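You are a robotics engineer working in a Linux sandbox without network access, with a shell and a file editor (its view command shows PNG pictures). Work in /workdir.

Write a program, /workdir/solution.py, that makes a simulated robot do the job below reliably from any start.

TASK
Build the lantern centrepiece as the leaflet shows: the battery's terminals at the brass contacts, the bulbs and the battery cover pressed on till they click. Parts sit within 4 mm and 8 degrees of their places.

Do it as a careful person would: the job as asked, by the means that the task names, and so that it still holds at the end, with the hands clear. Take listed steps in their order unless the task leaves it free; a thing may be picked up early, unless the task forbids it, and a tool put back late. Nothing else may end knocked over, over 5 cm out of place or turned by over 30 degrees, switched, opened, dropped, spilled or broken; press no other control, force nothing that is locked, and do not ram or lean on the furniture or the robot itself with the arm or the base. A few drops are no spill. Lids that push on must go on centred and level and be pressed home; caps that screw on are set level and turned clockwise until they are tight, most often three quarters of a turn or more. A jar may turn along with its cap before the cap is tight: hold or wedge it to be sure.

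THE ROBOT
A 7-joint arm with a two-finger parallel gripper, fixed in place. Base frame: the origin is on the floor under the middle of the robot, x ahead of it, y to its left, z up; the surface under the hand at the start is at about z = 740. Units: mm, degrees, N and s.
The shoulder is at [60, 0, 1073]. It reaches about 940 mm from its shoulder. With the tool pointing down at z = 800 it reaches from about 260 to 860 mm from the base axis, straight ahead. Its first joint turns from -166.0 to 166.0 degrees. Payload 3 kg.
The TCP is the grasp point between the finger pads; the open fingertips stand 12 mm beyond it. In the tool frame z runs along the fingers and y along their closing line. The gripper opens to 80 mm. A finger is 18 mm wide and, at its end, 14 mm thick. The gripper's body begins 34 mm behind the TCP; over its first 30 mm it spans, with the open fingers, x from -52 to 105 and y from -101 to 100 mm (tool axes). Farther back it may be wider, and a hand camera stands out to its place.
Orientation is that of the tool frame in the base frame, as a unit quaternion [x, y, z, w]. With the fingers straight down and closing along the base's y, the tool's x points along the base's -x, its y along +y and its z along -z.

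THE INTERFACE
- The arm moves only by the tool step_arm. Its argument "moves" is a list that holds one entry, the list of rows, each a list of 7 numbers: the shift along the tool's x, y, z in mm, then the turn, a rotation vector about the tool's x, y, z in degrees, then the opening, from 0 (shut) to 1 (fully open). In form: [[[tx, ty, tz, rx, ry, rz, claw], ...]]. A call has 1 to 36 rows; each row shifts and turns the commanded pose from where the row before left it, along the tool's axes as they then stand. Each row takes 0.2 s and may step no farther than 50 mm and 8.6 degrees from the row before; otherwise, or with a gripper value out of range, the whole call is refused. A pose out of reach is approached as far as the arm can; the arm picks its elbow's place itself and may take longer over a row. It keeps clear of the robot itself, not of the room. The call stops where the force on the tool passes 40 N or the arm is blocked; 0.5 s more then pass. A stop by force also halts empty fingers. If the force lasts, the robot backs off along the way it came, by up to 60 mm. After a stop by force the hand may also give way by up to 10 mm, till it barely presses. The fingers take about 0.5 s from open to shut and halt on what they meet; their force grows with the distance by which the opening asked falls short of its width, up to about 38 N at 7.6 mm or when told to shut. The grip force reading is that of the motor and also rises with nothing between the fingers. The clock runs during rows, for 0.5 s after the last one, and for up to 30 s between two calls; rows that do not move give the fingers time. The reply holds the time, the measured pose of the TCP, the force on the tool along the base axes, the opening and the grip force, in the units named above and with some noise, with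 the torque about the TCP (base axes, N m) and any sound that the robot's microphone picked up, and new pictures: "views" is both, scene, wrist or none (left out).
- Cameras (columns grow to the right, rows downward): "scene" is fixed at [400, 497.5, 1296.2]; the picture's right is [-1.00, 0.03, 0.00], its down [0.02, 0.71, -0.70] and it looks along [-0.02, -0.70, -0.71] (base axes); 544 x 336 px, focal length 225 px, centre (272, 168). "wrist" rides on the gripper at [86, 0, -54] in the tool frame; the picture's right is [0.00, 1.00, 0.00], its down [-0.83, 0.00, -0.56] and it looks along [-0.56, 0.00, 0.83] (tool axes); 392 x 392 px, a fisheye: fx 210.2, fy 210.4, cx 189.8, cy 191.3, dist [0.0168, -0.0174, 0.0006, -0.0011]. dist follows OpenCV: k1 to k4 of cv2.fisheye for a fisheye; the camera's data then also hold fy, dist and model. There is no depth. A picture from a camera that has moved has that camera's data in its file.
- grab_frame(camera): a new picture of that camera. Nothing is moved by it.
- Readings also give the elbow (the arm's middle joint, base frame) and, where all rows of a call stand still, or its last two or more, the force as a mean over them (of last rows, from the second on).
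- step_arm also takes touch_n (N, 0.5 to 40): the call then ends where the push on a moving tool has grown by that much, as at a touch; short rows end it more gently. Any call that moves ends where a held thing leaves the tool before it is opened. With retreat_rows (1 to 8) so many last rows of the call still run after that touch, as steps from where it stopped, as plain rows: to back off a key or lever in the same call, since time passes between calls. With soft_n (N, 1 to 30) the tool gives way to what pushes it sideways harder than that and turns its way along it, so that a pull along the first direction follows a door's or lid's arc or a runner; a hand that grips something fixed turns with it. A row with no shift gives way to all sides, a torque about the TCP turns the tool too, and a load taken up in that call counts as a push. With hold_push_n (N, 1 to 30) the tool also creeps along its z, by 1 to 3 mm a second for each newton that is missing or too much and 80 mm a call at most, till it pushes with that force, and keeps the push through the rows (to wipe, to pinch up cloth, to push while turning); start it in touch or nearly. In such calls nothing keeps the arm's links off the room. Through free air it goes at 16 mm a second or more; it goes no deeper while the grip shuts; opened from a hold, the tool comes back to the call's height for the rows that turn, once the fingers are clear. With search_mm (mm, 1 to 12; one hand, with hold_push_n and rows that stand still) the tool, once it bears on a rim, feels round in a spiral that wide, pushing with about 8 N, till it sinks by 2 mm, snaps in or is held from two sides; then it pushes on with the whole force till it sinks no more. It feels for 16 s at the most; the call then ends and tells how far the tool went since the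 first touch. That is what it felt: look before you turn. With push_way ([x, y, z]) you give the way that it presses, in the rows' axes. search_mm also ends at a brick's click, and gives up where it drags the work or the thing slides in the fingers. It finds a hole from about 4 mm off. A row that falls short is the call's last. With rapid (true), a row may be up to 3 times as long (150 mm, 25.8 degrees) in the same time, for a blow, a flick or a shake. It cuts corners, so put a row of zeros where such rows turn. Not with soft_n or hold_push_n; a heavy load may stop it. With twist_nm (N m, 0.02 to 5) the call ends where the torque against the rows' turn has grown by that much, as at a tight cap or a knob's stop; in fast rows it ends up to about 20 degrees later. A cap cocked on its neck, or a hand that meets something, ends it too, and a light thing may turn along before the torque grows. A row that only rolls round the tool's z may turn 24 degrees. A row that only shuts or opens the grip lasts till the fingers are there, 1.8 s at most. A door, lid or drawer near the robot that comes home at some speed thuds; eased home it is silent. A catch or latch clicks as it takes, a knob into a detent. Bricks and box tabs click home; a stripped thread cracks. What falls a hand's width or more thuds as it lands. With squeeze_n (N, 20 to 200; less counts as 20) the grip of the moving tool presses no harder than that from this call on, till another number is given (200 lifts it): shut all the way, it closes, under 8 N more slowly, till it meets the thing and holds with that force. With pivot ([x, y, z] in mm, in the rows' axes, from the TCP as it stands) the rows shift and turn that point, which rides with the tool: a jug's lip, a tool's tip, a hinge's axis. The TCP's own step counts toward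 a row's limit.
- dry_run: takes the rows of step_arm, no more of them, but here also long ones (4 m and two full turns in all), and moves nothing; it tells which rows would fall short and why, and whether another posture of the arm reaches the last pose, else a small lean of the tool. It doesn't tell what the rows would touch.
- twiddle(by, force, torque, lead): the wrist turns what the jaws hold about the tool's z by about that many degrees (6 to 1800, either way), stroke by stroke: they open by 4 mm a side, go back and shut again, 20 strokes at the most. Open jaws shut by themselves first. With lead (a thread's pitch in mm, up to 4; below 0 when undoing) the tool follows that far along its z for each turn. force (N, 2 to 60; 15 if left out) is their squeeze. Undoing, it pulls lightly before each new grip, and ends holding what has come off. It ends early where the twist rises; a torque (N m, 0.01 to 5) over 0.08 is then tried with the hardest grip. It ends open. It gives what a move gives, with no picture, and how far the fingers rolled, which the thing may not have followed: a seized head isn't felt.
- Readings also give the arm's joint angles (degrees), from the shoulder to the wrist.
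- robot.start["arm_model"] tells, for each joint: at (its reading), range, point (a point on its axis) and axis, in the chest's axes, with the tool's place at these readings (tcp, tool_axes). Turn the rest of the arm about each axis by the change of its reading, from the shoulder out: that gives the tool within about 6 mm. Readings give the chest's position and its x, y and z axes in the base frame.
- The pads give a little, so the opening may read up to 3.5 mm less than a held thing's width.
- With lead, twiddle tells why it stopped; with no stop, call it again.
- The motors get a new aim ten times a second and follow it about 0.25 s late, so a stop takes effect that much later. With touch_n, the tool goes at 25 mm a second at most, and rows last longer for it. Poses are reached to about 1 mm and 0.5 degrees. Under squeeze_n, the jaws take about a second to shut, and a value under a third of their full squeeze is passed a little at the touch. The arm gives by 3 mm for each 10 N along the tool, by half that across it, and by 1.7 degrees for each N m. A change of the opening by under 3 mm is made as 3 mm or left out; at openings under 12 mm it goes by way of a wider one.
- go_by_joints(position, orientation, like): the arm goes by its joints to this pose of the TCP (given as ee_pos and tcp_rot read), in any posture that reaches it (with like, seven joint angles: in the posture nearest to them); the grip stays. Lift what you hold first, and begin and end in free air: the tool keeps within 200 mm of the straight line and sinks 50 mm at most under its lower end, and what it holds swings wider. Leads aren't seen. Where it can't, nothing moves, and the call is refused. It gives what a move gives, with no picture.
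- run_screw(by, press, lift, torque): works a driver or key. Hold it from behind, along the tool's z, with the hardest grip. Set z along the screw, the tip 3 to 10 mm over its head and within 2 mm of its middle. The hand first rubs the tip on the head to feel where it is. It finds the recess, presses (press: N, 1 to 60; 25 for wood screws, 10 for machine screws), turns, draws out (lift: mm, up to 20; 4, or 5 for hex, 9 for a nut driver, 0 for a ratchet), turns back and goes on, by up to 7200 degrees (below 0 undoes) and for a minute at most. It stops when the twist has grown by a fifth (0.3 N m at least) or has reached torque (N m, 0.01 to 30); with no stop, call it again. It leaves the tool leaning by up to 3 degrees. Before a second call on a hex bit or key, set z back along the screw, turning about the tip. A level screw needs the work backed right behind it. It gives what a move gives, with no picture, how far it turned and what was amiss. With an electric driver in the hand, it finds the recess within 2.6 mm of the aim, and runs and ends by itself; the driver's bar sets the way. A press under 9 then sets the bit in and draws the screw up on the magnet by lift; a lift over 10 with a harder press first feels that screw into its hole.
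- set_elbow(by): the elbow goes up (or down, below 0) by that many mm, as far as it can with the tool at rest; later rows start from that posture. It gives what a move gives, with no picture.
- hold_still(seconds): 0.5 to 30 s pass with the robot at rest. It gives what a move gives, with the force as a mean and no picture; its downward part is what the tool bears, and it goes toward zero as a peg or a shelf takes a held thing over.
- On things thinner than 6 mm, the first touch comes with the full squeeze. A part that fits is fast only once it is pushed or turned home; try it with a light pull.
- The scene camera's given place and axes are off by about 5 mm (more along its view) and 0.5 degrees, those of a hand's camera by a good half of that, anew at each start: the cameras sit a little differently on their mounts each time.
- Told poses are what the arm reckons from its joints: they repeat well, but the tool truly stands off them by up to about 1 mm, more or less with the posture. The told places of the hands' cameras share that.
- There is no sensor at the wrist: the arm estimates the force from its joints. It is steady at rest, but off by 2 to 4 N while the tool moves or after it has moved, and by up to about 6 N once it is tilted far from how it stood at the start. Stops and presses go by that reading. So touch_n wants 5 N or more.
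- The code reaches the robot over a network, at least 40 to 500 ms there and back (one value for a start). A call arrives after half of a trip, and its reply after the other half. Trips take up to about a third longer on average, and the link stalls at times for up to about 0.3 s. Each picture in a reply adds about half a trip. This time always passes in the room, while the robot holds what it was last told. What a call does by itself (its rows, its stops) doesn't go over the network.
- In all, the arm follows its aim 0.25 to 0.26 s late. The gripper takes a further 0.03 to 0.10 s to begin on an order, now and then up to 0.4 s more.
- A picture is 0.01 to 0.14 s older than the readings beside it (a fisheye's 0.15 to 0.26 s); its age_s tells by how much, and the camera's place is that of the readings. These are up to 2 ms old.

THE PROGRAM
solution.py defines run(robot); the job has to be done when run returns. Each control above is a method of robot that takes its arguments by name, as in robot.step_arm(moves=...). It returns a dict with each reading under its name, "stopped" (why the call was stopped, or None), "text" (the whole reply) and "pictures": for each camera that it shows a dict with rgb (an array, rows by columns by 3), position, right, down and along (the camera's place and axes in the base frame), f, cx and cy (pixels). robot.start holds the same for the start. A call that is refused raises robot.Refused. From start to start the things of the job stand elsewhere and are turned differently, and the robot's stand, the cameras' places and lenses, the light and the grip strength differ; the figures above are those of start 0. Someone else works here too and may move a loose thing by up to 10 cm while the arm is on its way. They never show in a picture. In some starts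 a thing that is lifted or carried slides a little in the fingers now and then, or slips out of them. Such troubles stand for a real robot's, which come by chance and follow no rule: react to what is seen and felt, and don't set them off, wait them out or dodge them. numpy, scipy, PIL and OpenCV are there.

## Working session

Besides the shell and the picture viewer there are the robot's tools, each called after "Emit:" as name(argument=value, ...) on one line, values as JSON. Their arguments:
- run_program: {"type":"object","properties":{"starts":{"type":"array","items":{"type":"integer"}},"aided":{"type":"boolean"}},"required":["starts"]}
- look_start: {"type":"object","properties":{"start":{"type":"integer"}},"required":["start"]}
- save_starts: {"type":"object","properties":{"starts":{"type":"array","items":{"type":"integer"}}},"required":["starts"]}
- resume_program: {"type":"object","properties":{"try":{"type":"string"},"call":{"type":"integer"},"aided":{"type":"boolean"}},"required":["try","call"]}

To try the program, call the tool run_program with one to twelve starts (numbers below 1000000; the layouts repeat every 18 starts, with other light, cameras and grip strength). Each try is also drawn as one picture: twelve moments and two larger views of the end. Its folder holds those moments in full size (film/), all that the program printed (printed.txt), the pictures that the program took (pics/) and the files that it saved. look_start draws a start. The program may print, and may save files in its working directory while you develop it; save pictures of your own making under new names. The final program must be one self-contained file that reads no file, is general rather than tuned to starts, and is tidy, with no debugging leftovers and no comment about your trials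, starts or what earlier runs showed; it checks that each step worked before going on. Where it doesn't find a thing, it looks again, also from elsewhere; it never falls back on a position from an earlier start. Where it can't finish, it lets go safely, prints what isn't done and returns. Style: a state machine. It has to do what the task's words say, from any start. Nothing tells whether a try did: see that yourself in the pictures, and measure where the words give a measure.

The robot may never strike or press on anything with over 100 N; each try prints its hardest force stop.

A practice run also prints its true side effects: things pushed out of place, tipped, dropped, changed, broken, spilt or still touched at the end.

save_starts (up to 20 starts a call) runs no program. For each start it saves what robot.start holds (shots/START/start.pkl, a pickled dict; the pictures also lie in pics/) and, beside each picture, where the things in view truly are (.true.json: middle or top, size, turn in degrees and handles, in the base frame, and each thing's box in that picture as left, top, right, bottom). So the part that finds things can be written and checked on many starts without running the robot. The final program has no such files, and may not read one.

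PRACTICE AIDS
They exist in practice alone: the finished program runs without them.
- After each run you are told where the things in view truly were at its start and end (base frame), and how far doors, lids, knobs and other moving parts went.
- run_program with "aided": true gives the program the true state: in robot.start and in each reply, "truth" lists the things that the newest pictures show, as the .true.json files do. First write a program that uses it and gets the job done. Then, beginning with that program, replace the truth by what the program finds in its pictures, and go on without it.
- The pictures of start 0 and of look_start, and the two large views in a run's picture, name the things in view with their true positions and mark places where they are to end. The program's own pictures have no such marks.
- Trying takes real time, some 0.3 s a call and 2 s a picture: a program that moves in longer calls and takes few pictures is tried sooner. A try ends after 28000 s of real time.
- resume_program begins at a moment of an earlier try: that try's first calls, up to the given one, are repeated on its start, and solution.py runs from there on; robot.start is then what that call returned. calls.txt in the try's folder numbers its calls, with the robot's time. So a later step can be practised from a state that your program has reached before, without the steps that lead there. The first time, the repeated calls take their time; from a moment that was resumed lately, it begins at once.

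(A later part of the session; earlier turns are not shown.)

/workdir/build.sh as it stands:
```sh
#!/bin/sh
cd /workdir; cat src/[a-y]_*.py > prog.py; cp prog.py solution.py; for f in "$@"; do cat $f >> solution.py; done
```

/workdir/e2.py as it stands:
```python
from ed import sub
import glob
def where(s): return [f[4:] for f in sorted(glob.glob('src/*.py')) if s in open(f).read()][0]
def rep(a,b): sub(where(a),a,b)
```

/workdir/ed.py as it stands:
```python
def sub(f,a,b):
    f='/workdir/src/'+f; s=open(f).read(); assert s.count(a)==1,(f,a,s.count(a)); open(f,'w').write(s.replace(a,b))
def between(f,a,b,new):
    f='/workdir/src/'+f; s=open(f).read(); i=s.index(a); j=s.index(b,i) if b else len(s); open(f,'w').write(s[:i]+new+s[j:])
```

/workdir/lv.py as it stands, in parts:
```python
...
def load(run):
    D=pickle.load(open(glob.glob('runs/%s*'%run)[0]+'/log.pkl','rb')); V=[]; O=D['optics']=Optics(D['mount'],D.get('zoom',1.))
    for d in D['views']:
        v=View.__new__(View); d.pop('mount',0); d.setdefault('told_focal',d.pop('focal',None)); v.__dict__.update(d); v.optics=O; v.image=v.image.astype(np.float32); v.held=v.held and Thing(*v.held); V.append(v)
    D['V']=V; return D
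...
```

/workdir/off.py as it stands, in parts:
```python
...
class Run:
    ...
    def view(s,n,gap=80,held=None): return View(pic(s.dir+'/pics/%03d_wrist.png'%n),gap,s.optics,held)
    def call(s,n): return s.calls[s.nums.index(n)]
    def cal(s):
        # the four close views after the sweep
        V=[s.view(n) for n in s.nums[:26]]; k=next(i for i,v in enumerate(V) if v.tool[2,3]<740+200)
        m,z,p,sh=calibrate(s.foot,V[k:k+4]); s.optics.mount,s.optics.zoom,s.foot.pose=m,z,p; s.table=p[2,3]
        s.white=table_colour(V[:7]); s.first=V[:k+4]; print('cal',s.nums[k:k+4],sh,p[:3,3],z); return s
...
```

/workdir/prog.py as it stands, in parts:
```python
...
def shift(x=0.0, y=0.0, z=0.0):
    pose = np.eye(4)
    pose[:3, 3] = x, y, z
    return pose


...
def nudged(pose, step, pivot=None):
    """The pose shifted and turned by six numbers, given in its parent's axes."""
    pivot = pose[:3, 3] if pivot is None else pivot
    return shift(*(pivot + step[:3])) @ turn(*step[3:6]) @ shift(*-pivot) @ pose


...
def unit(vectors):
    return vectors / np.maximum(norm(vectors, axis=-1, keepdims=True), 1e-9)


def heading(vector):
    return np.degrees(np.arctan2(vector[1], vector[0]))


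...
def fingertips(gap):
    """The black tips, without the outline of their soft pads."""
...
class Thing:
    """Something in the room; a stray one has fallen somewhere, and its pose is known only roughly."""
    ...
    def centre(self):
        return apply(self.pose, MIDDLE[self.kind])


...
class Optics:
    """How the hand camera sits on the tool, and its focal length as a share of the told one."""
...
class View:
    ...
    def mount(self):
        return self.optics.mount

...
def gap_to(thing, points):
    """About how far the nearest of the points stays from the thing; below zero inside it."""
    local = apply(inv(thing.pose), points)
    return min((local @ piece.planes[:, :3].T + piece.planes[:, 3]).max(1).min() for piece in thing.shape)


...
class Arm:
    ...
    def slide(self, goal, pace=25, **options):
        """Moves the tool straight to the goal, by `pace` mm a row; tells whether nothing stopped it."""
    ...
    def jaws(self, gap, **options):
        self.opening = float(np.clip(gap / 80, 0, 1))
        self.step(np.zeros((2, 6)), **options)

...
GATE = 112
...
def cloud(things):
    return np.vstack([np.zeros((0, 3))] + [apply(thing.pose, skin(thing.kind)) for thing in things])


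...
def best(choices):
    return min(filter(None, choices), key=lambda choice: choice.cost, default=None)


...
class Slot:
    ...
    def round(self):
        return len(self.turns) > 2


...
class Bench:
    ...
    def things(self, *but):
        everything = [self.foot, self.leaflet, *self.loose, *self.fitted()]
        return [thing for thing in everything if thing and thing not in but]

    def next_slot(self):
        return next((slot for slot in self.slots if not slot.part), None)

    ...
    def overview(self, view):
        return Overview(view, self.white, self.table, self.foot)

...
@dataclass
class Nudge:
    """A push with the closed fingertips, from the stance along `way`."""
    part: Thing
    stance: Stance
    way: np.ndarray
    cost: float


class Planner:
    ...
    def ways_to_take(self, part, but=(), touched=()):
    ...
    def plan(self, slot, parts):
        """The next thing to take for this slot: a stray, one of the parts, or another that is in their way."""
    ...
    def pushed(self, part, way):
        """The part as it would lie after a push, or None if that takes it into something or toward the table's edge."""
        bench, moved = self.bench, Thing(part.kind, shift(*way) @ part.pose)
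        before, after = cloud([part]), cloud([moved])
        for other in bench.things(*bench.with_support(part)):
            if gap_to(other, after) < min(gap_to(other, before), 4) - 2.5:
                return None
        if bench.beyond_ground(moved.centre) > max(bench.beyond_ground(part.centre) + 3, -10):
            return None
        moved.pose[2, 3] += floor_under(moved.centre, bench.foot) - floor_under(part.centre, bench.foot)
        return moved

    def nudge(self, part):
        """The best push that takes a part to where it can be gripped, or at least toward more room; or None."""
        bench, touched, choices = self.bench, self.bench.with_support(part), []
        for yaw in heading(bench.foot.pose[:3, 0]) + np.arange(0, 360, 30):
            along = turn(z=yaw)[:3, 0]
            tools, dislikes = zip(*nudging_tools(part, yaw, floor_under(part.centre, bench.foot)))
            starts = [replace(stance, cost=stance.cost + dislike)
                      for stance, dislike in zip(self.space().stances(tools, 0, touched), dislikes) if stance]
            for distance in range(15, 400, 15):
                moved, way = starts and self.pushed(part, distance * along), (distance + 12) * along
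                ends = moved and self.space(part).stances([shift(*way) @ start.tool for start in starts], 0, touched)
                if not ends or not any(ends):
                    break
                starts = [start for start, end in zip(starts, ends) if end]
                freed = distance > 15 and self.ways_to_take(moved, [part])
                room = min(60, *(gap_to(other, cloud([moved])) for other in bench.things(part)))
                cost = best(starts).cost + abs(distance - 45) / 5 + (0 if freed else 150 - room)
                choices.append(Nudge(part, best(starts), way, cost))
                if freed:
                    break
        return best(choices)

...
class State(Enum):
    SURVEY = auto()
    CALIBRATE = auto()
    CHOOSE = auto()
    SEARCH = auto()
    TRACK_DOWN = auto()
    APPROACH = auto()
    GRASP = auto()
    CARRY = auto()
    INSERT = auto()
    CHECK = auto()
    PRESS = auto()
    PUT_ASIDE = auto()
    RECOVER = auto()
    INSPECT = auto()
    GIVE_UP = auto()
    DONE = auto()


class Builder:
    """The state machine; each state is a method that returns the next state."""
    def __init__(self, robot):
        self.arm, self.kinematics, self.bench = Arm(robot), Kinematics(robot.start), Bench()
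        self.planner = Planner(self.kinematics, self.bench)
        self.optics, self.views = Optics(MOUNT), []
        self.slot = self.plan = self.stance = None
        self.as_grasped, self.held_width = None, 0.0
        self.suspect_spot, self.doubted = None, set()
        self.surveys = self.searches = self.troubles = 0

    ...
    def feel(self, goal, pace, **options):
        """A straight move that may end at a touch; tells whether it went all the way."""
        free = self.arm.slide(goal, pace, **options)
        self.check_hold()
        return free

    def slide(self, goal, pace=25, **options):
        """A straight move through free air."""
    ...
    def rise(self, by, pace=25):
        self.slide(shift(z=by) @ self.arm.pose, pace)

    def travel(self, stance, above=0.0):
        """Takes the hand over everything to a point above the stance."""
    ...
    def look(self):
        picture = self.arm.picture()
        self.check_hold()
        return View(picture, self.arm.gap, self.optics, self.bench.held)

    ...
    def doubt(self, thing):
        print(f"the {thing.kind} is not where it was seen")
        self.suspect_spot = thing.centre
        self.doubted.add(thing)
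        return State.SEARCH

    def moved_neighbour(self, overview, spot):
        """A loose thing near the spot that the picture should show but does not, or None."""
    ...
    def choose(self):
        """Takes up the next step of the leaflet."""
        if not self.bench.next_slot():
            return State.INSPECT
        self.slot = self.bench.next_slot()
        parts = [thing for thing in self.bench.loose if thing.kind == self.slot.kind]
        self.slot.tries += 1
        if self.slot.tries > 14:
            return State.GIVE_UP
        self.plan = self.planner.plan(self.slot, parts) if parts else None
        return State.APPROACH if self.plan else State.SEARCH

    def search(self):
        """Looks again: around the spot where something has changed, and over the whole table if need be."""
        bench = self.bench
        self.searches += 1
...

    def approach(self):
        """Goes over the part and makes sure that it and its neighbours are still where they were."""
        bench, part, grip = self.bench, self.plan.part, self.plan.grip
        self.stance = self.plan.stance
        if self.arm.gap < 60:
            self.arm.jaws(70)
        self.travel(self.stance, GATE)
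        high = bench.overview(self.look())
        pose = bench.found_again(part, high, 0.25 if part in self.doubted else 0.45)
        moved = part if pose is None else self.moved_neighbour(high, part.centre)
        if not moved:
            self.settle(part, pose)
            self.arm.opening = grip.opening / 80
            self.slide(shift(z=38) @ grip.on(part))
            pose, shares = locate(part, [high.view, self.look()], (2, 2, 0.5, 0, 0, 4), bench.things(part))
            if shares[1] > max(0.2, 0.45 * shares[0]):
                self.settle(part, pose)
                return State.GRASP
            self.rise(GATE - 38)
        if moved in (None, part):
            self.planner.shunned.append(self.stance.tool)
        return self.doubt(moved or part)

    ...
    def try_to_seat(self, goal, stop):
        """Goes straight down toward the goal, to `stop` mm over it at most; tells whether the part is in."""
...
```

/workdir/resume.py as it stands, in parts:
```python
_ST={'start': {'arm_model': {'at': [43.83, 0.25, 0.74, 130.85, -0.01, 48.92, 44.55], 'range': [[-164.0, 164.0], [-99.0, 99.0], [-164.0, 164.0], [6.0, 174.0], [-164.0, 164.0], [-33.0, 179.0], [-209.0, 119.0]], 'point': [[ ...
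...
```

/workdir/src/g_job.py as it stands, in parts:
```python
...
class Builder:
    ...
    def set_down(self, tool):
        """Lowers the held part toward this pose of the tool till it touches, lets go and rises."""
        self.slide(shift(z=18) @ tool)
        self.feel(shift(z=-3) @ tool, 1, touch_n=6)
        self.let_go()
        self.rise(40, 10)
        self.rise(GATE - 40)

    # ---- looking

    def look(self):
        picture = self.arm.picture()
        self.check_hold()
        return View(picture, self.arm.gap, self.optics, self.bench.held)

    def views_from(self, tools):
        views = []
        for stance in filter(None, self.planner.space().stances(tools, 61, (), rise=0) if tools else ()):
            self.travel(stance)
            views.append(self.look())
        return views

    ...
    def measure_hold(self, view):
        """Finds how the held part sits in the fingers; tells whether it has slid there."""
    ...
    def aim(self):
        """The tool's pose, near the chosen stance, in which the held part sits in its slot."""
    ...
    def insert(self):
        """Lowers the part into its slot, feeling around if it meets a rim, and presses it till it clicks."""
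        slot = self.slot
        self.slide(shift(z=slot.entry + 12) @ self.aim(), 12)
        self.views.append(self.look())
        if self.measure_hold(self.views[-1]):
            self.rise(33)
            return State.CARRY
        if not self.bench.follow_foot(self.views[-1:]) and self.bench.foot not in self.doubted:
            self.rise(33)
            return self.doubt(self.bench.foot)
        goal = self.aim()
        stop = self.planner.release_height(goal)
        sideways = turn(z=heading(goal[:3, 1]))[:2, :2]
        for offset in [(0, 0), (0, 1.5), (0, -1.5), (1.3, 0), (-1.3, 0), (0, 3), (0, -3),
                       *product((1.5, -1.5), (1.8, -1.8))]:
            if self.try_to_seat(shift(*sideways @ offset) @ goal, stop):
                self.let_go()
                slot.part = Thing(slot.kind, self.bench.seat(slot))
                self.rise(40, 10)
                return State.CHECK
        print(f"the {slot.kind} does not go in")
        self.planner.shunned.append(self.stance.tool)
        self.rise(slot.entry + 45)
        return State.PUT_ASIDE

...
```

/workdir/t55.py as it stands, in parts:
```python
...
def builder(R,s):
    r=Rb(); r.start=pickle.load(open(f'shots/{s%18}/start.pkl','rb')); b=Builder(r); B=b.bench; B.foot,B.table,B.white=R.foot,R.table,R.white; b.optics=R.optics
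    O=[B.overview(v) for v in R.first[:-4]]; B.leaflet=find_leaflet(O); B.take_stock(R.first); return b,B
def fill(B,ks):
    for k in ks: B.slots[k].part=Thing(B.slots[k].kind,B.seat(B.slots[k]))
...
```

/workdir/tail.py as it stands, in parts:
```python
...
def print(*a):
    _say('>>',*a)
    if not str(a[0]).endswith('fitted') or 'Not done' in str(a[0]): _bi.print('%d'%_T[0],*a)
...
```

```bash
cd /workdir && cat > e3.py <<'EOF'
from e2 import *
rep('''    TRACK_DOWN = auto()
''','''    TRACK_DOWN = auto()
    NUDGE = auto()
''')
rep('''        self.slot = self.plan = self.stance = None
''','''        self.slot = self.plan = self.shove = self.stance = None
''')
rep('''        self.plan = self.planner.plan(self.slot, parts) if parts else None
        return State.APPROACH if self.plan else State.SEARCH
''','''        self.plan = self.planner.plan(self.slot, parts) if parts else None
        if self.plan:
            return State.APPROACH
        self.shove = best(map(self.planner.shove, parts))
        return State.NUDGE if self.shove else State.SEARCH
''')
rep('''    def approach(self):
''','''    def nudge(self):
        """Pushes a part that cannot be gripped where it lies, with the closed fingertips."""
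        part, way, self.stance = self.shove.part, self.shove.way, self.shove.stance
        print(f"nudging the {part.kind} free")
        self.arm.jaws(60)
        self.travel(self.stance, GATE)
        moved = self.moved_neighbour(self.bench.overview(self.look()), part.centre)
        if moved:
            return self.doubt(moved)
        self.bench.loose.remove(part)
        self.planner.shunned.append(self.stance.tool)
        self.arm.jaws(0)
        self.slide(shift(z=55) @ self.stance.tool)
        if self.feel(self.stance.tool, 4, touch_n=7):
            self.feel(shift(*way) @ self.stance.tool, 4, touch_n=8)
            self.slide(shift(*-5 * unit(way)) @ self.arm.pose)
        self.rise(GATE, 15)
        self.arm.jaws(60)
        self.suspect_spot = part.centre + way / 2
        return State.SEARCH

    def approach(self):
''')
rep('''class Nudge:
''','''class Shove:
''')
rep('''    def nudge(self, part):
        """The best push''','''    def shove(self, part):
        """The best push''')
rep('''choices.append(Nudge(part''','''choices.append(Shove(part''')
rep('''"""The part as it would lie after a push, or None if that takes it into something or toward the table's edge."""''','''"""The part as it would lie after a push; None if that takes it into something or toward the table's edge."""''')
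EOF
python e3.py && ./build.sh && python lint.py; sed -n 1,243p src/b_view.py | sed -n 150,243p
```

```text
2120 lines


def hidden(eye, points, things, margin=1.5):
    """Which points are covered by any of the things, as seen from the eye; the foot's holes are open."""
    covered = np.zeros(len(points), bool)
    for thing in things:
        back = inv(thing.pose)
        local_eye, local = apply(back, eye), apply(back, points)
        rays = unit(local - local_eye)
        behind = np.zeros(len(points), bool)
        for piece in thing.shape:
            close = norm(np.cross(rays, piece.centre - local_eye), axis=1) < piece.radius + margin
            if close.any() and piece.colour != "hole":
                behind[close] |= piece.hides(local_eye, local[close], margin)
            elif close.any() and thing.kind == "foot":
                behind[close] &= ~piece.hides(local_eye, local[close], 0)
        covered |= behind
    return covered


def fit(sightings, spread, reaches):
    """The unknowns that lay the shapes on the pictures' edges; `spread` is how far they may be from zero."""
    spread = np.maximum(spread, 1e-4)
    x = np.zeros(len(spread))

    def errors(at):
        return np.concatenate([[]] + [sighting.errors(at) for sighting in sightings])

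    for reach in reaches:
        for sighting in sightings:
            sighting.measure(x, reach)
        error = errors(x)
        slopes = np.stack([errors(x + step) - error for step in 0.01 * np.eye(len(x))], 1) / 0.01
        step = np.zeros(len(x))
        for scale in reach * np.array([0.8, 0.5, 0.3, 0.25, 0.25]):
            weighted = slopes.T / (1 + ((error + slopes @ step) / scale) ** 2) / EDGE_NOISE ** 2
            step = -np.linalg.solve(weighted @ slopes + np.diag(spread ** -2), weighted @ error + x / spread ** 2)
        x = x + step
    return x


def locate(thing, views, spread, others=(), reaches=NEAR_REACHES, pivot=None, riders=()):
    """The thing's pose refined in these views, and its support in each. Riders move along with it."""
    pivot = thing.centre if pivot is None else pivot
    group = [thing, *riders]

    def sighting(view, member):
        back = inv(view.camera)
        covers = [other for other in {*others, *group, view.held} if other and other is not member]
        return Sighting(view, member.shape, lambda x: back @ nudged(member.pose, x, pivot), covers)

    rows = [[sighting(view, member) for member in group] for view in views]
    x = fit(sum(rows, []), spread, reaches)
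    return nudged(thing.pose, x, pivot), np.array([support(row, x) for row in rows])


def edges_in_sight(thing, view, others):
    sighting = Sighting(view, thing.shape, lambda x: inv(view.camera) @ thing.pose, others)
    sighting.measure(None, 1)
    return len(sighting.points)


def locate_in_hand(held, view, spread=(0.7, 0.3, 0.8, 0.3, 0.5, 0.3), reaches=(3, 2, 1.5)):
    """Like locate, for one view of a thing whose pose is given in the tool's frame."""
    back = inv(view.mount)
    sightings = [Sighting(view, held.shape, lambda x: back @ nudged(held.pose, x, np.zeros(3)))]
    x = fit(sightings, spread, reaches)
    return nudged(held.pose, x, np.zeros(3)), support(sightings, x)


def sagged_in_hand(held, view, share):
    """A lower pose between the pads, or a stem's leaning one, with clearly more support than `share`; or None."""
    downhill = unit(view.tool[2, :3] * [-1, 0, -1])
    drops = range(2, 15, 2) if angle(downhill, -view.mount[:3, 3]) > 25 else ()
    lower = [Thing(held.kind, shift(*by * downhill) @ held.pose) for by in drops]
    found = [locate_in_hand(guess, view) for guess in lower]
    if held.kind in HEAD_TOP and share < 0.55:
        found += [locate_in_hand(guess, view, (2, 0.5, 2, 4, 6, 4), FAR_REACHES) for guess in [held, *lower]]
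    pose, better = max(found, key=lambda entry: entry[1], default=(None, 0))
    return pose if better > max(share + 0.12, 0.45) else None


def calibrate(foot, views):
    """The camera's mount and zoom and the foot's pose, from the fingertips and the foot seen from all sides."""
    def of_foot(view):
        return ZoomedSighting(view, foot.shape, lambda x: inv(view.tool @ nudged(MOUNT, x)) @ nudged(foot.pose, x[6:]))

    feet = [of_foot(view) for view in views]
    tips = [ZoomedSighting(view, fingertips(round(view.gap)), lambda x: inv(nudged(MOUNT, x)), hand_hides=False)
            for view in views]
    x = fit(feet + tips, (8, 8, 8, 0.8, 0.8, 0.8, 12, 12, 5, 0, 0, 8, 2), (12, 8, 5, 3, 2, 1.5, 1.5))
    return nudged(MOUNT, x), 1 + x[-1] / 100, nudged(foot.pose, x[6:]), support(feet, x)
```

```bash
cd /workdir && cat > e3.py <<'EOF'
from e2 import *
rep('''                self.rise(40, 10)
                return State.CHECK
        print(f"the {slot.kind} does not go in")
        self.planner.shunned.append(self.stance.tool)
        self.rise(slot.entry + 45)
        return State.PUT_ASIDE
''','''                self.rise(40, 10)
                return State.CHECK
            if self.slid_over(goal):
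                self.rise(33)
                return State.CARRY
        print(f"the {slot.kind} does not go in")
        self.planner.shunned.append(self.stance.tool)
        self.rise(33)
        return State.PUT_ASIDE

    def slid_over(self, goal):
        """Holds the part just over its slot and looks; tells whether it has slid in the fingers."""
        self.slide(shift(z=self.slot.entry + 12) @ goal, 12)
        self.views.append(self.look())
        return self.measure_hold(self.views[-1])
''')
rep('''        self.slide(shift(z=slot.entry + 12) @ self.aim(), 12)
        self.views.append(self.look())
        if self.measure_hold(self.views[-1]):
            self.rise(33)
''','''        if self.slid_over(self.aim()):
            self.rise(33)
''')
EOF
python e3.py && ./build.sh && python lint.py; sed -n '/def insert/,/def check/p' src/g_job.py; grep -n "" runs/030_start208/calls.txt | sed -n 245,300p | cut -c1-150
```

```text
2127 lines
    def insert(self):
        """Lowers the part into its slot, feeling around if it meets a rim, and presses it till it clicks."""
        slot = self.slot
        if self.slid_over(self.aim()):
            self.rise(33)
            return State.CARRY
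        if not self.bench.follow_foot(self.views[-1:]) and self.bench.foot not in self.doubted:
            self.rise(33)
            return self.doubt(self.bench.foot)
        goal = self.aim()
        stop = self.planner.release_height(goal)
        sideways = turn(z=heading(goal[:3, 1]))[:2, :2]
        for offset in [(0, 0), (0, 1.5), (0, -1.5), (1.3, 0), (-1.3, 0), (0, 3), (0, -3),
                       *product((1.5, -1.5), (1.8, -1.8))]:
            if self.try_to_seat(shift(*sideways @ offset) @ goal, stop):
                self.let_go()
                slot.part = Thing(slot.kind, self.bench.seat(slot))
                self.rise(40, 10)
                return State.CHECK
            if self.slid_over(goal):
                self.rise(33)
                return State.CARRY
        print(f"the {slot.kind} does not go in")
        self.planner.shunned.append(self.stance.tool)
        self.rise(33)
        return State.PUT_ASIDE

    def slid_over(self, goal):
        """Holds the part just over its slot and looks; tells whether it has slid in the fingers."""
        self.slide(shift(z=self.slot.entry + 12) @ goal, 12)
        self.views.append(self.look())
        return self.measure_hold(self.views[-1])

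    def try_to_seat(self, goal, stop):
        """Goes straight down toward the goal, to `stop` mm over it at most; tells whether the part is in."""
        slot, clicks = self.slot, self.arm.clicks
        for height in (5, 2.5, 1.5):
            self.feel(shift(z=slot.entry + height) @ goal, 4)
        for _ in range(2):
            self.feel(shift(z=stop or -4) @ goal, 1.5, touch_n=12 if slot.kind in HEAD_TOP else 7)
            short = self.arm.pose[2, 3] - goal[2, 3] - stop
            if slot.needs_click or not 2.5 < short < slot.entry - stop - 3:
                break
        if slot.needs_click and short < 5 and self.arm.clicks == clicks:
            self.push(28)
        slot.clicked, slot.presses = self.arm.clicks > clicks, 0
        if slot.kind == "cover":
            return slot.clicked
        return short < max(0.4 * (slot.entry - stop), 5 * slot.needs_click)

    def check(self):
245:245 328.5 s step_arm
246:246 329.6 s step_arm
247:247 330.6 s step_arm
248:248 332.2 s step_arm
249:249 333.5 s step_arm
250:250 334.5 s step_arm
251:251 336.9 s go_by_joints
252:252 338.0 s hold_still
253:253 338.2 s grab_frame
254:254 339.5 s go_by_joints
255:255 340.6 s hold_still
256:256 340.7 s grab_frame
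257:257 342.8 s go_by_joints
258:258 343.9 s hold_still
259:259 344.1 s grab_frame
260:260 348.7 s go_by_joints
261:261 350.5 s go_by_joints
262:262 352.9 s go_by_joints
263:263 354.1 s hold_still
264:264 354.2 s grab_frame
265:265 356.6 s go_by_joints
266:266 357.7 s hold_still
267:267 357.8 s grab_frame
268:268 360.2 s go_by_joints
269:269 361.3 s hold_still
270:270 361.5 s grab_frame
271:271 363.3 s go_by_joints
272:272 364.4 s hold_still
273:273 364.5 s grab_frame
274:274 366.1 s go_by_joints
275:275 367.3 s hold_still
276:276 367.5 s grab_frame
277:277 369.2 s go_by_joints
278:278 370.4 s hold_still
279:279 370.5 s grab_frame
280:280 373.0 s go_by_joints
281:281 374.1 s hold_still
282:282 374.2 s grab_frame
283:283 376.3 s go_by_joints
284:284 377.9 s go_by_joints
285:285 379.0 s hold_still
286:286 379.1 s grab_frame
287:287 381.3 s go_by_joints
288:288 382.4 s hold_still
289:289 382.5 s grab_frame
290:290 383.9 s go_by_joints
291:291 385.1 s hold_still
292:292 385.2 s grab_frame
293:293 386.7 s go_by_joints
294:294 387.9 s hold_still
295:295 388.0 s grab_frame
296:296 389.7 s go_by_joints
297:297 390.8 s hold_still
298:298 391.0 s grab_frame
299:299 392.3 s go_by_joints
300:300 393.5 s hold_still
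```

```bash
cd /workdir && export OMP_NUM_THREADS=1 OPENBLAS_NUM_THREADS=1 && cat > e3.py <<'EOF'
from e2 import *
rep('''            if self.try_to_seat(shift(*sideways @ offset) @ goal, stop):
''','''            tool = shift(*sideways @ offset) @ goal
            if self.try_to_seat(tool, stop):
''')
rep('''            if self.slid_over(goal):
''','''            if self.slid_over(tool):
''')
EOF
python e3.py && ./build.sh && cat > mkres2.py <<'EOF'
from t55 import *
def write(b,s,first='State.CHOOSE',extra=''):
    B=b.bench; S=pickle.load(open(f'shots/{s%18}/start.pkl','rb')); S={k:S[k] for k in('arm_model','chest position','chest axes')}
    P=lambda x:(x.kind,x.pose.tolist())
    st=dict(start=S,mount=b.optics.mount.tolist(),zoom=float(b.optics.zoom),table=float(B.table),white=B.white.tolist(),ground=B.ground.points[B.ground.vertices].tolist(),foot=P(B.foot),leaflet=P(B.leaflet),loose=[P(x) for x in B.loose],slots=[q.part and P(q.part) for q in B.slots])
    open('resume.py','w').write('\n_ST=%r\n'%st+'''
_init=Builder.__init__
def _i(self,robot):
    robot.start.update(_ST['start']); _init(self,robot); B=self.bench; T=lambda w:Thing(w[0],np.array(w[1]))
    self.optics=Optics(np.array(_ST['mount']),_ST['zoom']); B.table=_ST['table']; B.white=np.array(_ST['white']); B.ground=ConvexHull(np.array(_ST['ground']))
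    B.foot,B.leaflet,B.loose=T(_ST['foot']),T(_ST['leaflet']),[T(w) for w in _ST['loose']]; self.arm.opening=self.arm.gap/80
    for q,w in zip(B.slots,_ST['slots']): q.part=w and T(w); q.clicked=bool(w)
    self.slot=B.next_slot(); %s
Builder.__init__=_i
Builder.survey=lambda self:%s
'''%(extra,first))
if __name__=='__main__':
    R=Run('030_start208',(613,98,-91)).cal(); b,B=builder(R,208); B.ground=ConvexHull(cloud(B.things())[:,:2])
    print([(t.kind,t.centre.round()) for t in B.things()])
    B.loose=[t for t in B.loose if t.kind not in('battery','cover','short stem','medium stem')]; fill(B,range(5))
    write(b,208,'State.SEARCH','self.suspect_spot=self.arm.pose[:3,3]; self.surveys=1')
EOF
python mkres2.py && ./build.sh tail.py resume.py && cat runs/030_start208/printed.txt | head -20
```

```text
cal [65, 69, 72, 76] 0.9331343663616793 [613.18  97.56 740.42] 0.9979374387031043
[('foot', array([613.,  97., 754.])), ('leaflet', array([959., 193., 876.])), ('yellow lantern', array([ 841., -232.,  764.])), ('yellow lantern', array([ 607., -179.,  764.])), ('holder', array([770., 409., 750.])), ('white lantern', array([ 524., -285.,  764.])), ('red lantern', array([ 795., -104.,  764.])), ('white lantern', array([ 740., -250.,  764.])), ('cover', array([768., 162., 752.])), ('battery', array([808.,  -9., 749.])), ('long stem', array([589., 577., 794.])), ('medium stem', array([821., 256., 782.])), ('bulb', array([551., 434., 748.])), ('bulb', array([500., 334., 748.])), ('short stem', array([701., 466., 769.])), ('bulb', array([476., 230., 748.])), ('medium stem', array([557., 382., 782.])), ('short stem', array([699., 517., 769.])), ('bulb', array([597., 316., 748.])), ('bulb', array([612., 368., 748.]))]
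battery fitted
cover fitted
short stem fitted
short stem fitted
medium stem fitted
grasp: the medium stem is no longer between the fingers
Not done: medium stem not fitted, long stem not fitted, bulb not fitted, bulb not fitted, bulb not fitted, bulb not fitted, bulb not fitted, white lantern not fitted, white lantern not fitted, yellow lantern not fitted, yellow lantern not fitted, red lantern not fitted
```

Emit:
resume_program(try="030_start208", call=250, aided=true)

```text
start 208: the program ran to its end; ended at 1135 s after 584 calls; force stops 0; side effects: none; picture: runs/032_start208/film.png
truly, at the start (base frame, mm): oak centrepiece foot middle [613.0, 98.0, 754.0], turned -91.0 degrees; short stem middle [700.0, 518.0, 769.0], turned -4.0 degrees; small white lantern middle [740.0, -250.0, 763.0], turned -68.0 degrees; medium stem middle [822.0, 256.0, 781.0], turned -25.0 degrees; small yellow lantern middle [607.0, -178.0, 763.0], turned 69.0 degrees; long stem middle [589.0, 578.0, 794.0], turned -7.0 degrees; small red lantern middle [796.0, -104.0, 763.0], turned -78.0 degrees; medium stem middle [557.0, 383.0, 781.0], turned -7.0 degrees; small yellow lantern middle [842.0, -232.0, 763.0], turned -73.0 degrees; short stem middle [701.0, 466.0, 769.0], turned -34.0 degrees; small white lantern middle [524.0, -285.0, 763.0], turned -69.0 degrees; block battery middle [807.0, -8.0, 748.0], turned 155.0 degrees; lantern bulb middle [475.0, 230.0, 748.0], turned -142.0 degrees; lantern bulb middle [501.0, 333.0, 748.0], turned -70.0 degrees; lantern bulb middle [550.0, 435.0, 748.0], turned 170.0 degrees; lantern bulb middle [598.0, 317.0, 748.0], turned -1.0 degrees
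truly, at the end (base frame, mm): oak centrepiece foot middle [613.0, 98.0, 754.0], turned -91.0 degrees; short stem middle [640.0, -43.0, 777.0], turned -18.0 degrees; small white lantern middle [640.0, -43.0, 821.0], turned -24.0 degrees; medium stem middle [642.0, 27.0, 789.0], turned 123.0 degrees; small yellow lantern middle [646.0, 167.0, 846.0], turned 112.0 degrees; long stem middle [644.0, 97.0, 802.0], turned -45.0 degrees; small red lantern middle [644.0, 97.0, 871.0], turned -35.0 degrees; medium stem middle [645.0, 167.0, 789.0], turned -22.0 degrees; small yellow lantern middle [643.0, 27.0, 846.0], turned -13.0 degrees; short stem middle [647.0, 237.0, 777.0], turned -48.0 degrees; small white lantern middle [647.0, 237.0, 821.0], turned -12.0 degrees; battery cover middle [591.0, 99.0, 776.0], turned -92.0 degrees; stem holder middle [770.0, 410.0, 750.0], turned -90.0 degrees
343 nudging the medium stem free
387 nudging the medium stem free
420 nudging the medium stem free
453 nudging the medium stem free
730 bulb put aside
882 bulb put aside
1134 The centrepiece is built.
```

```bash
cd /workdir && sed -n 1,90p runs/032_start208/log.txt | cut -c1-260; cat lq.sh lg.sh
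```

```text
 334.5 SEARCH call 1 medium stem
 343.6    loc follow_foot foot [0, 1] [0.30 -0.11 0.35 0.00 0.00 -0.03] sup [0.81 0.78]
 343.6    map foot[613 97 754] leaflet[959 193 876] yellow lantern[841 -232 764] yellow lantern[607 -179 764] holder[769 410 750] white lantern[524 -285 764] red lantern[795 -104 764] white lantern[740 -250 764] long stem[589 577 794] bulb[550 434 748] bulb[50
 343.6 CHOOSE call 7 medium stem
 343.6    cpu 5
 343.6 NUDGE call 7 medium stem
 343.6 >> nudging the medium stem free
 375.4 SEARCH call 17 medium stem
 387.2    loc follow_foot foot [4, 5] [0.12 -0.09 0.36 0.00 0.00 -0.02] sup [0.79 0.79]
 387.2    map foot[613 97 754] leaflet[959 193 876] yellow lantern[841 -232 764] yellow lantern[607 -179 764] holder[769 410 750] white lantern[524 -285 764] red lantern[795 -104 764] white lantern[740 -250 764] long stem[589 577 794] bulb[550 434 748] bulb[50
 387.2 CHOOSE call 23 medium stem
 387.2    cpu 4
 387.2 NUDGE call 23 medium stem
 387.2 >> nudging the medium stem free
 396.8    loc found_again bulb [7] [-0.52 1.06 0.05 -0.00 -0.00 2.42] sup [0.42]
 411.5 SEARCH call 33 medium stem
 420.7    loc follow_foot foot [8, 9] [0.09 0.02 0.20 0.00 0.00 -0.03] sup [0.81 0.79]
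 420.7    map foot[613 97 754] leaflet[959 193 876] yellow lantern[841 -232 764] yellow lantern[607 -179 764] holder[769 410 750] white lantern[524 -285 764] red lantern[795 -104 764] white lantern[740 -250 764] long stem[589 577 794] bulb[550 435 748] bulb[50
 420.7 CHOOSE call 39 medium stem
 420.7    cpu 4
 420.7 NUDGE call 39 medium stem
 420.7 >> nudging the medium stem free
 430.2    loc found_again medium stem [11] [3.95 2.28 -0.03 0.00 0.00 -7.18] sup [0.42]
 430.2    loc found_again medium stem [11] [-0.20 -1.53 0.02 0.00 0.00 3.44] sup [0.42]
 430.2    loc found_again medium stem [11] [-2.19 4.08 -0.18 -0.00 -0.00 -0.49] sup [0.44]
 445.1 SEARCH call 49 medium stem
 453.7    loc follow_foot foot [12] [-0.18 0.14 0.37 -0.00 0.00 0.05] sup [0.78]
 453.7    map foot[613 97 754] leaflet[959 193 876] yellow lantern[841 -232 764] yellow lantern[607 -179 764] holder[769 410 750] white lantern[524 -285 764] red lantern[795 -104 764] white lantern[740 -250 764] long stem[589 577 794] bulb[550 434 748] bulb[50
 453.7 CHOOSE call 55 medium stem
 453.7    cpu 4
 453.7 NUDGE call 55 medium stem
 453.7 >> nudging the medium stem free
 467.2    loc found_again bulb [15] [1.96 1.92 -0.08 -0.00 0.00 1.39] sup [0.40]
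 485.6 SEARCH call 65 medium stem
 497.4    loc follow_foot foot [16] [0.02 0.10 0.09 0.00 0.00 -0.04] sup [0.79]
 497.4    map foot[613 97 754] leaflet[959 193 876] yellow lantern[841 -232 764] yellow lantern[607 -179 764] holder[769 410 750] white lantern[524 -285 764] red lantern[795 -104 764] white lantern[740 -250 764] long stem[589 577 794] bulb[550 434 748] bulb[50
 497.4 CHOOSE call 71 medium stem
 497.4    plan medium stem [697 368 751] cost 33 tilt 21 
 497.4 APPROACH call 71 medium stem
 507.5    loc found_again medium stem [19] [0.50 0.21 -0.02 0.00 -0.00 0.08] sup [0.77]
 510.4    loc approach medium stem [19, 20] [0.02 -0.00 -0.05 0.00 -0.00 -0.04] sup [0.77 0.74]
 510.4 GRASP call 77 medium stem
 520.4    hold medium stem [21] [-0.14 0.02 -0.14 0.01 0.07 -0.02] sup 0.62 gap 26.6
 520.4 CARRY call 84 medium stem
 530.0    hold medium stem [22] [0.12 -0.30 0.28 0.04 0.02 -0.07] sup 0.75 gap 26.6
 530.0    loc follow_foot foot [22] [0.41 -0.23 -0.77 -0.00 -0.00 -0.09] sup [0.72]
 530.0 INSERT call 90 medium stem
 532.8    hold medium stem [23] [0.12 -0.27 0.28 0.04 0.03 -0.06] sup 0.78 gap 26.6
 532.8    loc follow_foot foot [23] [0.19 -0.09 -0.24 -0.00 -0.00 -0.01] sup [0.66]
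 532.8    loc follow_foot foot [23] [0.46 -0.28 -0.14 -0.00 -0.00 0.11] sup [0.66]
 544.1 CHECK call 99 medium stem
 546.5    loc follow_foot foot [24] [0.09 -0.02 -0.42 -0.00 -0.00 0.06] sup [0.61]
 546.5    loc follow_foot foot [24] [0.23 -0.15 -0.34 -0.00 -0.00 0.17] sup [0.61]
 546.5    loc standing_proud medium stem [24] [0.06 0.18 -0.18 -0.00 -0.00 0.00] sup [0.61]
 546.5    loc standing_proud medium stem [24] [0.36 -0.09 0.01 0.00 -0.00 0.00] sup [0.33]
 546.5    loc standing_proud medium stem [24] [0.28 0.01 0.49 -0.00 0.00 -0.00] sup [0.30]
 546.5 >> medium stem fitted
 546.5 CHOOSE call 101 medium stem
 546.5    plan long stem [589 577 794] cost 1 tilt 0 
 546.5 APPROACH call 101 long stem
 555.1    loc found_again long stem [25] [1.29 0.61 0.08 -0.00 -0.00 -0.78] sup [0.82]
 558.6    loc approach long stem [25, 26] [-0.15 0.32 0.24 -0.00 -0.00 -0.33] sup [0.79 0.80]
 558.6 GRASP call 107 long stem
 568.5    hold long stem [27] [-0.31 -0.18 -0.23 0.07 -0.04 -0.00] sup 0.85 gap 26.6
 568.5 CARRY call 114 long stem
 577.1    hold long stem [28] [-0.41 -0.15 -0.21 0.05 -0.11 -0.00] sup 0.84 gap 26.6
 577.1    loc follow_foot foot [28] [-0.57 0.34 -0.02 -0.00 0.00 0.04] sup [0.84]
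 577.1 INSERT call 119 long stem
 580.1    hold long stem [29] [-0.33 -0.15 -0.29 0.05 -0.10 -0.00] sup 0.81 gap 26.6
 580.1    loc follow_foot foot [29] [0.00 0.22 0.10 -0.00 0.00 0.02] sup [0.81]
 591.2 CHECK call 128 long stem
 593.6    loc follow_foot foot [30] [-0.15 -0.21 -0.10 -0.00 0.00 0.02] sup [0.80]
 593.6    loc standing_proud long stem [30] [-0.19 -0.23 0.17 -0.00 -0.00 -0.00] sup [0.87]
 593.6    loc standing_proud long stem [30] [-0.72 -0.75 -2.81 0.00 -0.00 -0.00] sup [0.84]
 593.6    loc standing_proud long stem [30] [0.69 0.48 1.63 -0.00 0.00 -0.00] sup [0.46]
 593.6 >> long stem fitted
 593.6 CHOOSE call 130 long stem
 593.6    plan bulb [550 434 748] cost 9 tilt -15 
 593.6 APPROACH call 130 bulb
 601.0    loc found_again bulb [31] [-0.16 0.69 -0.01 -0.00 -0.00 0.86] sup [0.79]
 601.0    loc found_again bulb [31] [-0.30 -2.89 0.18 -0.00 -0.00 -2.45] sup [0.46]
 604.1    loc approach bulb [31, 32] [0.05 0.32 0.12 -0.00 -0.00 0.62] sup [0.79 0.78]
 604.1 GRASP call 135 bulb
 614.0    hold bulb [33] [0.10 -0.02 -0.04 0.00 -0.05 -0.00] sup 0.93 gap 15.1
 614.0 CARRY call 142 bulb
 621.9    hold bulb [34] [0.00 0.02 -0.14 -0.00 -0.04 0.01] sup 0.90 gap 15.1
 621.9    loc follow_foot foot [34] [-0.00 0.63 -0.49 -0.00 0.00 -0.05] sup [0.76]
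 621.9 INSERT call 147 bulb
 621.9    loc target short stem [34] [0.13 -0.04 -0.02 -0.02 0.03 0.00] sup [0.61]
 624.6    hold bulb [35] [-0.02 0.01 -0.11 -0.00 -0.02 0.01] sup 0.86 gap 15.1
#!/bin/sh
# lq.sh RUN t0 t1 kind : short log
./lg.sh $1 $2 $3 1200 | grep -vE "loc |CHOOSE|APPROACH|RECOVER" | sed -E "/ map /{s/ map .*( $4\[[^]]*\]).* missing/ map\1 missing/; t; s/ map .* missing/ map missing/}" | cut -c1-${5:-150}
#!/bin/sh
# lg.sh RUN from to : log excerpt
awk -v a=$2 -v b=$3 '$1+0>=a && $1+0<=b' runs/$1/log.txt | sed -e 's/: the force on the tool changed by as much as was asked; the commanded pose now lies on the row.s line, as far along as the tool got \[\]//' -e 's/  */ /g' -e 's/-0\.00 /0 /g; s/ 0\.00/ 0/g; s/-0\.00\]/0]/' | cut -c1-${4:-170}
```

View /workdir/runs/032_start208/film.png

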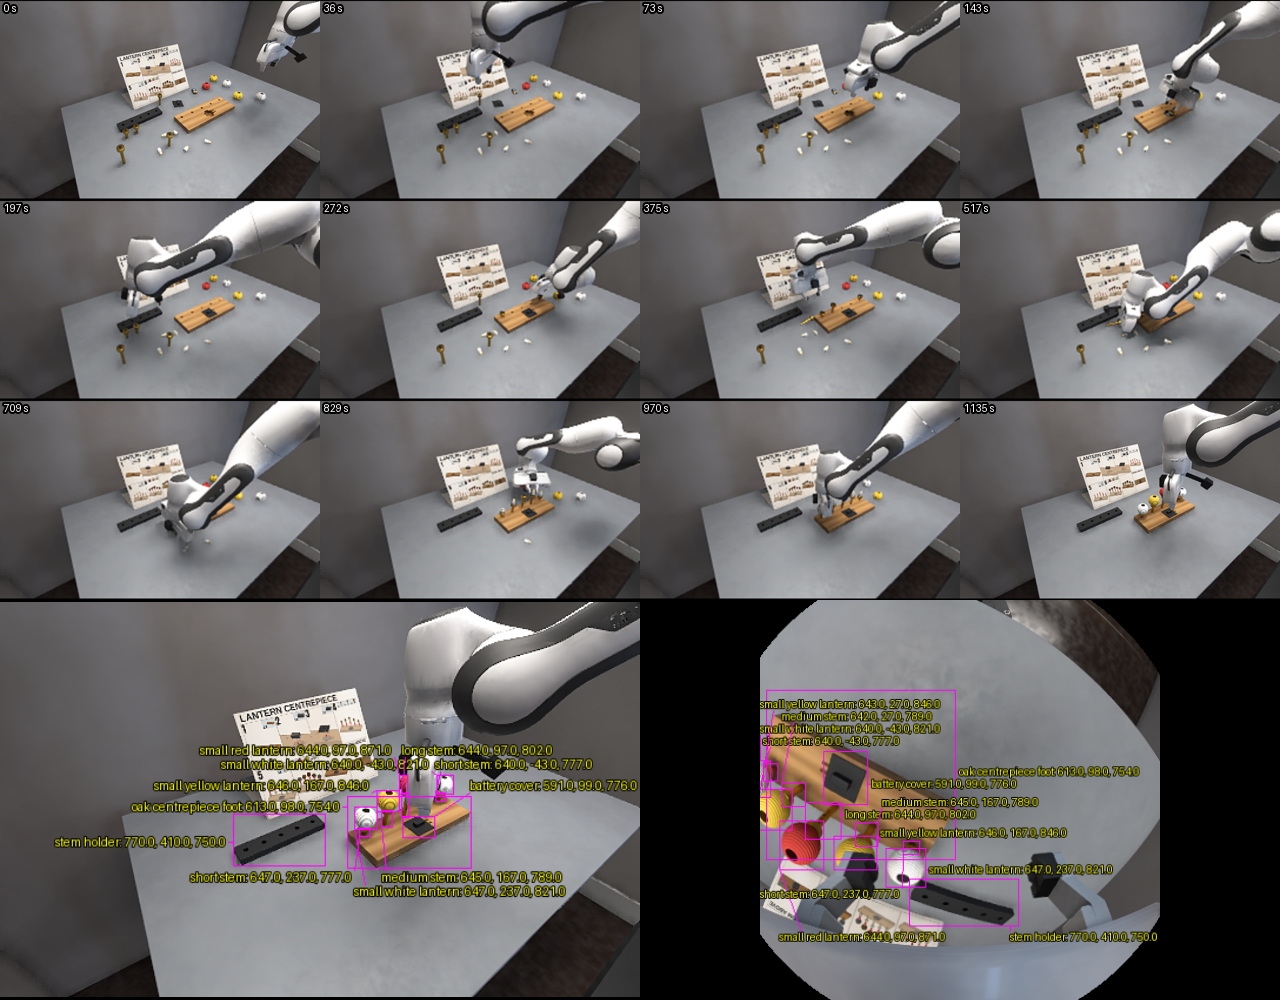

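```bash
cd /workdir && export OMP_NUM_THREADS=1 OPENBLAS_NUM_THREADS=1 && cat > t60.py <<'EOF'
import pickle,sys,numpy as np
np.set_printoptions(precision=1,suppress=True)
from dev import *
run,kind=sys.argv[1],sys.argv[2]
D=pickle.load(open(f'runs/{run}/log.pkl','rb')); L=D['log']; t1=float(sys.argv[3])
last=0
for e in L:
    if e[1]>t1: break
    if e[0]=='state' and e[2] in('search','nudge'):
        print(e[1],e[2],[(Thing(k,p).centre,round(heading(p[:3,2]))) for k,p in e[3] if k==kind and p[2,2]<.9])
    if e[0]=='arm' and e[2][2,3]<790: print('     ',e[1],e[2][:3,3],'z',e[2][:3,2].round(1),'y',e[2][:3,1].round(1),e[3],e[6])
EOF
python t60.py 032_start208 "medium stem" 500
```

```text
343.6 search [(array([707.34, 186.69, 751.3 ]), -107)]
      363.7 [710.5 124.6 757.5] z [-0.4  0.  -0.9] y [-0. -1. -0.] [-0.3  0.7 -0.7] None
      370.9 [714.3 256.8 757.2] z [-0.4  0.  -0.9] y [-0. -1.  0.] [ 0.  -1.4  0.4] None
      371.8 [713.8 252.2 757.5] z [-0.4  0.  -0.9] y [-0. -1.  0.] [ 0.3 -0.5 -0.5] None
375.4 nudge []
387.2 search [(array([680.43, 302.67, 751.3 ]), -91)]
      403.4 [644.7 308.5 756.8] z [-0.  -0.4 -0.9] y [-1.  0. -0.] [-1.6  1.6  0.6] None
      407.0 [701.5 307.  756.4] z [-0.  -0.4 -0.9] y [-1.  0.  0.] [-1.  -0.6  0.1] None
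      407.9 [697.2 307.7 756.7] z [-0.  -0.4 -0.9] y [-1.  0.  0.] [-0.4 -0.3 -0.9] None
411.5 nudge []
420.7 search [(array([723.09, 307.79, 751.3 ]), -70)]
      436.9 [692.1 363.6 753.5] z [-0.  0. -1.] y [-0.5  0.9  0. ] [ 0.3 -0.5  0.3] None
      440.6 [719.4 313.5 754.6] z [-0.  0. -1.] y [-0.5  0.9  0. ] [-0.4  0.1  0. ] None
      441.4 [717.2 317.6 754.5] z [-0.  0. -1.] y [-0.5  0.9  0. ] [ 0.1  0.3 -1.6] None
445.1 nudge []
453.7 search [(array([743.29, 264.6 , 751.3 ]), -75)]
      473.8 [773.2 210.  754.5] z [ 0.  0. -1.] y [ 0.5 -0.9 -0. ] [0.4 0.3 1.5] None
      481.1 [710.  325.9 755.2] z [-0. -0. -1.] y [ 0.5 -0.9 -0. ] [-1.5  0.2 -0.4] None
      481.9 [712.1 321.2 754.8] z [-0.  0. -1.] y [ 0.5 -0.9 -0. ] [-1.7  1.7 -1.6] None
485.6 nudge []
497.4 search [(array([697.26, 367.63, 751.3 ]), -116)]
```

```bash
cd /workdir && export OMP_NUM_THREADS=1 OPENBLAS_NUM_THREADS=1 && cat mc.py && cat > e3.py <<'EOF'
from e2 import *
rep('''                freed = distance > 15 and self.ways_to_take(moved, [part])
                room = min(60, *(gap_to(other, cloud([moved])) for other in bench.things(part)))
                cost = best(starts).cost + abs(distance - 45) / 5 + (0 if freed else 150 - room)
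                choices.append(Shove(part, best(starts), way, cost))
                if freed:
                    break
''','''                freed = distance > 15 and self.chance_of_grip(moved, [part])
                room = min(60, *(gap_to(other, cloud([moved])) for other in bench.things(part)))
                cost = best(starts).cost + abs(distance - 45) / 5 + (1 - freed) * (150 - room)
                choices.append(Shove(part, best(starts), way, cost))
                if freed == 1:
                    break
''')
rep('''    def shove(self, part):
''','''    def chance_of_grip(self, part, but):
        """The share of the turns that a pushed part may end up with in which it can be gripped."""
        poses = [nudged(part.pose, np.r_[0, 0, 0, 0, 0, by], part.centre) for by in (-25, 0, 25)]
        return np.mean([bool(self.ways_to_take(Thing(part.kind, pose), but)) for pose in poses])

    def shove(self, part):
''')
EOF
python e3.py && ./build.sh && sed -i 's/planner\.nudge/planner.shove/g; s/P\.nudge/P.shove/g' mc.py
```

```text
"""mc.py kind where n seed: how often a fallen part has no plan"""
from dev import *
import copy
S=pickle.load(open('v/maps.pkl','rb')); KIN={l:Kinematics(pickle.load(open(f'shots/{l}/start.pkl','rb'))) for l in range(18)}
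def case(kind,where,rng):
    while 1:
        lay,n,B=S[rng.integers(len(S))]
        if kind not in B.next_slot().kind: continue
        B=copy.deepcopy(B); slot=B.next_slot(); parts=[t for t in B.loose if t.kind==slot.kind]; part=parts[rng.integers(len(parts))]; old=part.centre
        B.loose.remove(part); rest=resting_poses(part.kind); pose=rest[rng.integers(part.kind not in ANGULAR+LANTERNS,len(rest))][0]
        F=B.foot.pose; others=KDTree(cloud(B.things(B.foot)))
        for _ in range(30):
            if where=='foot':   # against the foot's side
                side=rng.choice(4,p=[.38,.38,.12,.12]); nrm=[90,-90,0,180][side]; half=(57.35,169.7)[side>1]; ln=(169.7,57.35)[side>1]
                yaw=rng.normal(90,12)+180*rng.integers(2) if rng.random()<.6 else rng.uniform(0,360)
                p=turn(z=yaw)@pose; gap=0 if rng.random()<.5 else rng.uniform(0,25)
                part.pose=F@turn(z=nrm)@shift(half+gap-apply(p,skin(part.kind))[:,0].min(),rng.uniform(-ln,ln))@p
            elif where=='top':
                part.pose=F@shift(rng.uniform(-160,160),rng.uniform(-50,50),FOOT_TOP)@turn(z=rng.uniform(0,360))@pose
            else:
                a=rng.random()**2; c=old*(1-a)+B.seat(slot)[:3,3]*a+rng.normal(0,70,3)
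                part.pose=shift(c[0],c[1],B.table)@turn(z=rng.uniform(0,360))@pose
                q=apply(inv(F)@part.pose,skin(part.kind))
                if (abs(q[:,:2])<(170,58)).all(1).any(): continue
            if others.query(apply(part.pose,skin(part.kind)))[0].min()>3: break
        else: continue
        B.ground=ConvexHull(B.ground); B.loose.append(part); part.stray=where=='top'; slot.tries=2
        # only the fallen part is left of its kind
        return lay,B,slot,part
if __name__=='__main__':
    kind,where,N,seed=sys.argv[1],sys.argv[2],int(sys.argv[3]),int(sys.argv[4]); rng=np.random.default_rng(seed); bad=[]; t=time.time(); hard=weak=0
    for i in range(N):
        lay,B,slot,part=case(kind,where,rng); P=Planner(KIN[lay],B)
        if kind in('bulb','lantern'): B.loose=[x for x in B.loose if x is part or x.kind!=part.kind]
        if not P.ways_to_take(part):
            hard+=1
            x=P.plan(slot,[part]) or P.nudge(part); weak+=bool(x and isinstance(x,Nudge) and not P.ways_to_take(P.pushed(part,x.way-12*unit(x.way)),[part]))
            if not x:
                q=inv(B.foot.pose)@part.pose; bad.append((lay,len(B.fitted()),apply(q,MIDDLE[part.kind]).round()[:2].tolist(),round(heading(q[:3,2])),round(float(KIN[lay].polar(part.centre)[1]))))
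    print(kind,where,'none %d of %d (blocked %d weak %d) %.0f s'%(len(bad),N,hard,weak,time.time()-t),bad[:int(sys.argv[5]) if len(sys.argv)>5 else 0],flush=True)
```

```bash
cd /workdir && export OMP_NUM_THREADS=1 OPENBLAS_NUM_THREADS=1 && sed -i 's/P\.nudge/P.shove/; s/isinstance(x,Nudge)/isinstance(x,Shove)/' mc.py && (python mc.py stem foot 30 1 6 & python mc.py bulb foot 30 1 8; wait)
```

```text
bulb foot none 6 of 30 (blocked 19 weak 1) 107 s [(11, 11, [178.0, 41.0], 99, 492), (4, 10, [185.0, -14.0], 76, 256), (5, 7, [27.0, 65.0], -1, 559), (9, 10, [91.0, -72.0], 179, 304), (13, 8, [-38.0, 85.0], -76, 373), (2, 10, [154.0, 65.0], -171, 254)]
stem foot none 2 of 30 (blocked 28 weak 8) 150 s [(2, 4, [189.0, 53.0], -93, 226), (4, 5, [199.0, 31.0], 75, 218)]
```

```bash
cd /workdir && export OMP_NUM_THREADS=1 OPENBLAS_NUM_THREADS=1 && cat runs/030_start204/printed.txt | cut -c1-200 && cat > t61.py <<'EOF'
from mkres2 import *
R=Run('030_start204',(465,148,-170)).cal(); b,B=builder(R,204); B.ground=ConvexHull(cloud(B.things())[:,:2])
print([(t.kind,t.centre.round()) for t in B.things()])
for n in R.nums:
    c=R.call(n)
    if 270<c[0]<380: v=R.view(n); print(n,c,v.tool[:3,3].round(),v.tool[:3,2].round(2))
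EOF
python t61.py
```

```text
grasp: the battery is no longer between the fingers
battery put aside
the battery has slid in the fingers
battery fitted
cover fitted
short stem fitted
short stem fitted
medium stem fitted
medium stem fitted
long stem fitted
bulb fitted
bulb fitted
insert: the medium stem is not seen in its hole
the medium stem is out of its hole
bulb put aside
Not done: medium stem not fitted, bulb not fitted, bulb not fitted, bulb not fitted, white lantern not fitted, white lantern not fitted, yellow lantern not fitted, yellow lantern not fitted, red lante
cal [68, 71, 75, 79] 0.9256857869303321 [465.31 148.04 739.68] 1.0027641937518117
[('foot', array([465., 148., 754.])), ('leaflet', array([929., 221., 874.])), ('yellow lantern', array([679., -50., 763.])), ('holder', array([722., 461., 750.])), ('yellow lantern', array([413., -19., 763.])), ('white lantern', array([ 672., -205.,  763.])), ('red lantern', array([520., -56., 763.])), ('white lantern', array([606., -54., 763.])), ('cover', array([753., 161., 751.])), ('bulb', array([600., 392., 748.])), ('medium stem', array([677., 143., 781.])), ('bulb', array([460., 272., 748.])), ('bulb', array([523., 295., 748.])), ('long stem', array([585., 486., 794.])), ('bulb', array([494., 356., 748.])), ('battery', array([723.,  82., 748.])), ('medium stem', array([618., 593., 781.])), ('bulb', array([580., 312., 748.])), ('short stem', array([779., 328., 769.])), ('short stem', array([549., 575., 769.]))]
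312 (276, 382.8) [675. 143. 921.] [-0.01  0.   -1.  ]
315 (279, 386.0) [539. 129. 882.] [-0.  0. -1.]
318 (282, 389.1) [539. 130. 848.] [ 0.  0. -1.]
368 (330, 447.9) [541. 130. 852.] [-0.  0. -1.]
373 (334, 452.9) [536. -28. 974.] [-0.17  0.01 -0.99]
376 (337, 455.4) [476. 115. 974.] [-0.17 -0.05 -0.98]
379 (340, 458.9) [456. 264. 974.] [-0.15 -0.1  -0.98]
384 (345, 466.3) [617. 592. 921.] [ 0.26  0.27 -0.93]
387 (348, 469.0) [617. 592. 847.] [ 0.26  0.27 -0.93]
396 (356, 479.4) [616. 592. 920.] [ 0.27  0.28 -0.92]
400 (360, 487.0) [402. 105. 880.] [-0.35  0.13 -0.93]
403 (363, 489.9) [402. 105. 847.] [-0.35  0.13 -0.93]
412 (371, 500.9) [402. 105. 856.] [-0.35  0.13 -0.93]
418 (377, 510.0) [585. 485. 946.] [ 0. -0. -1.]
```

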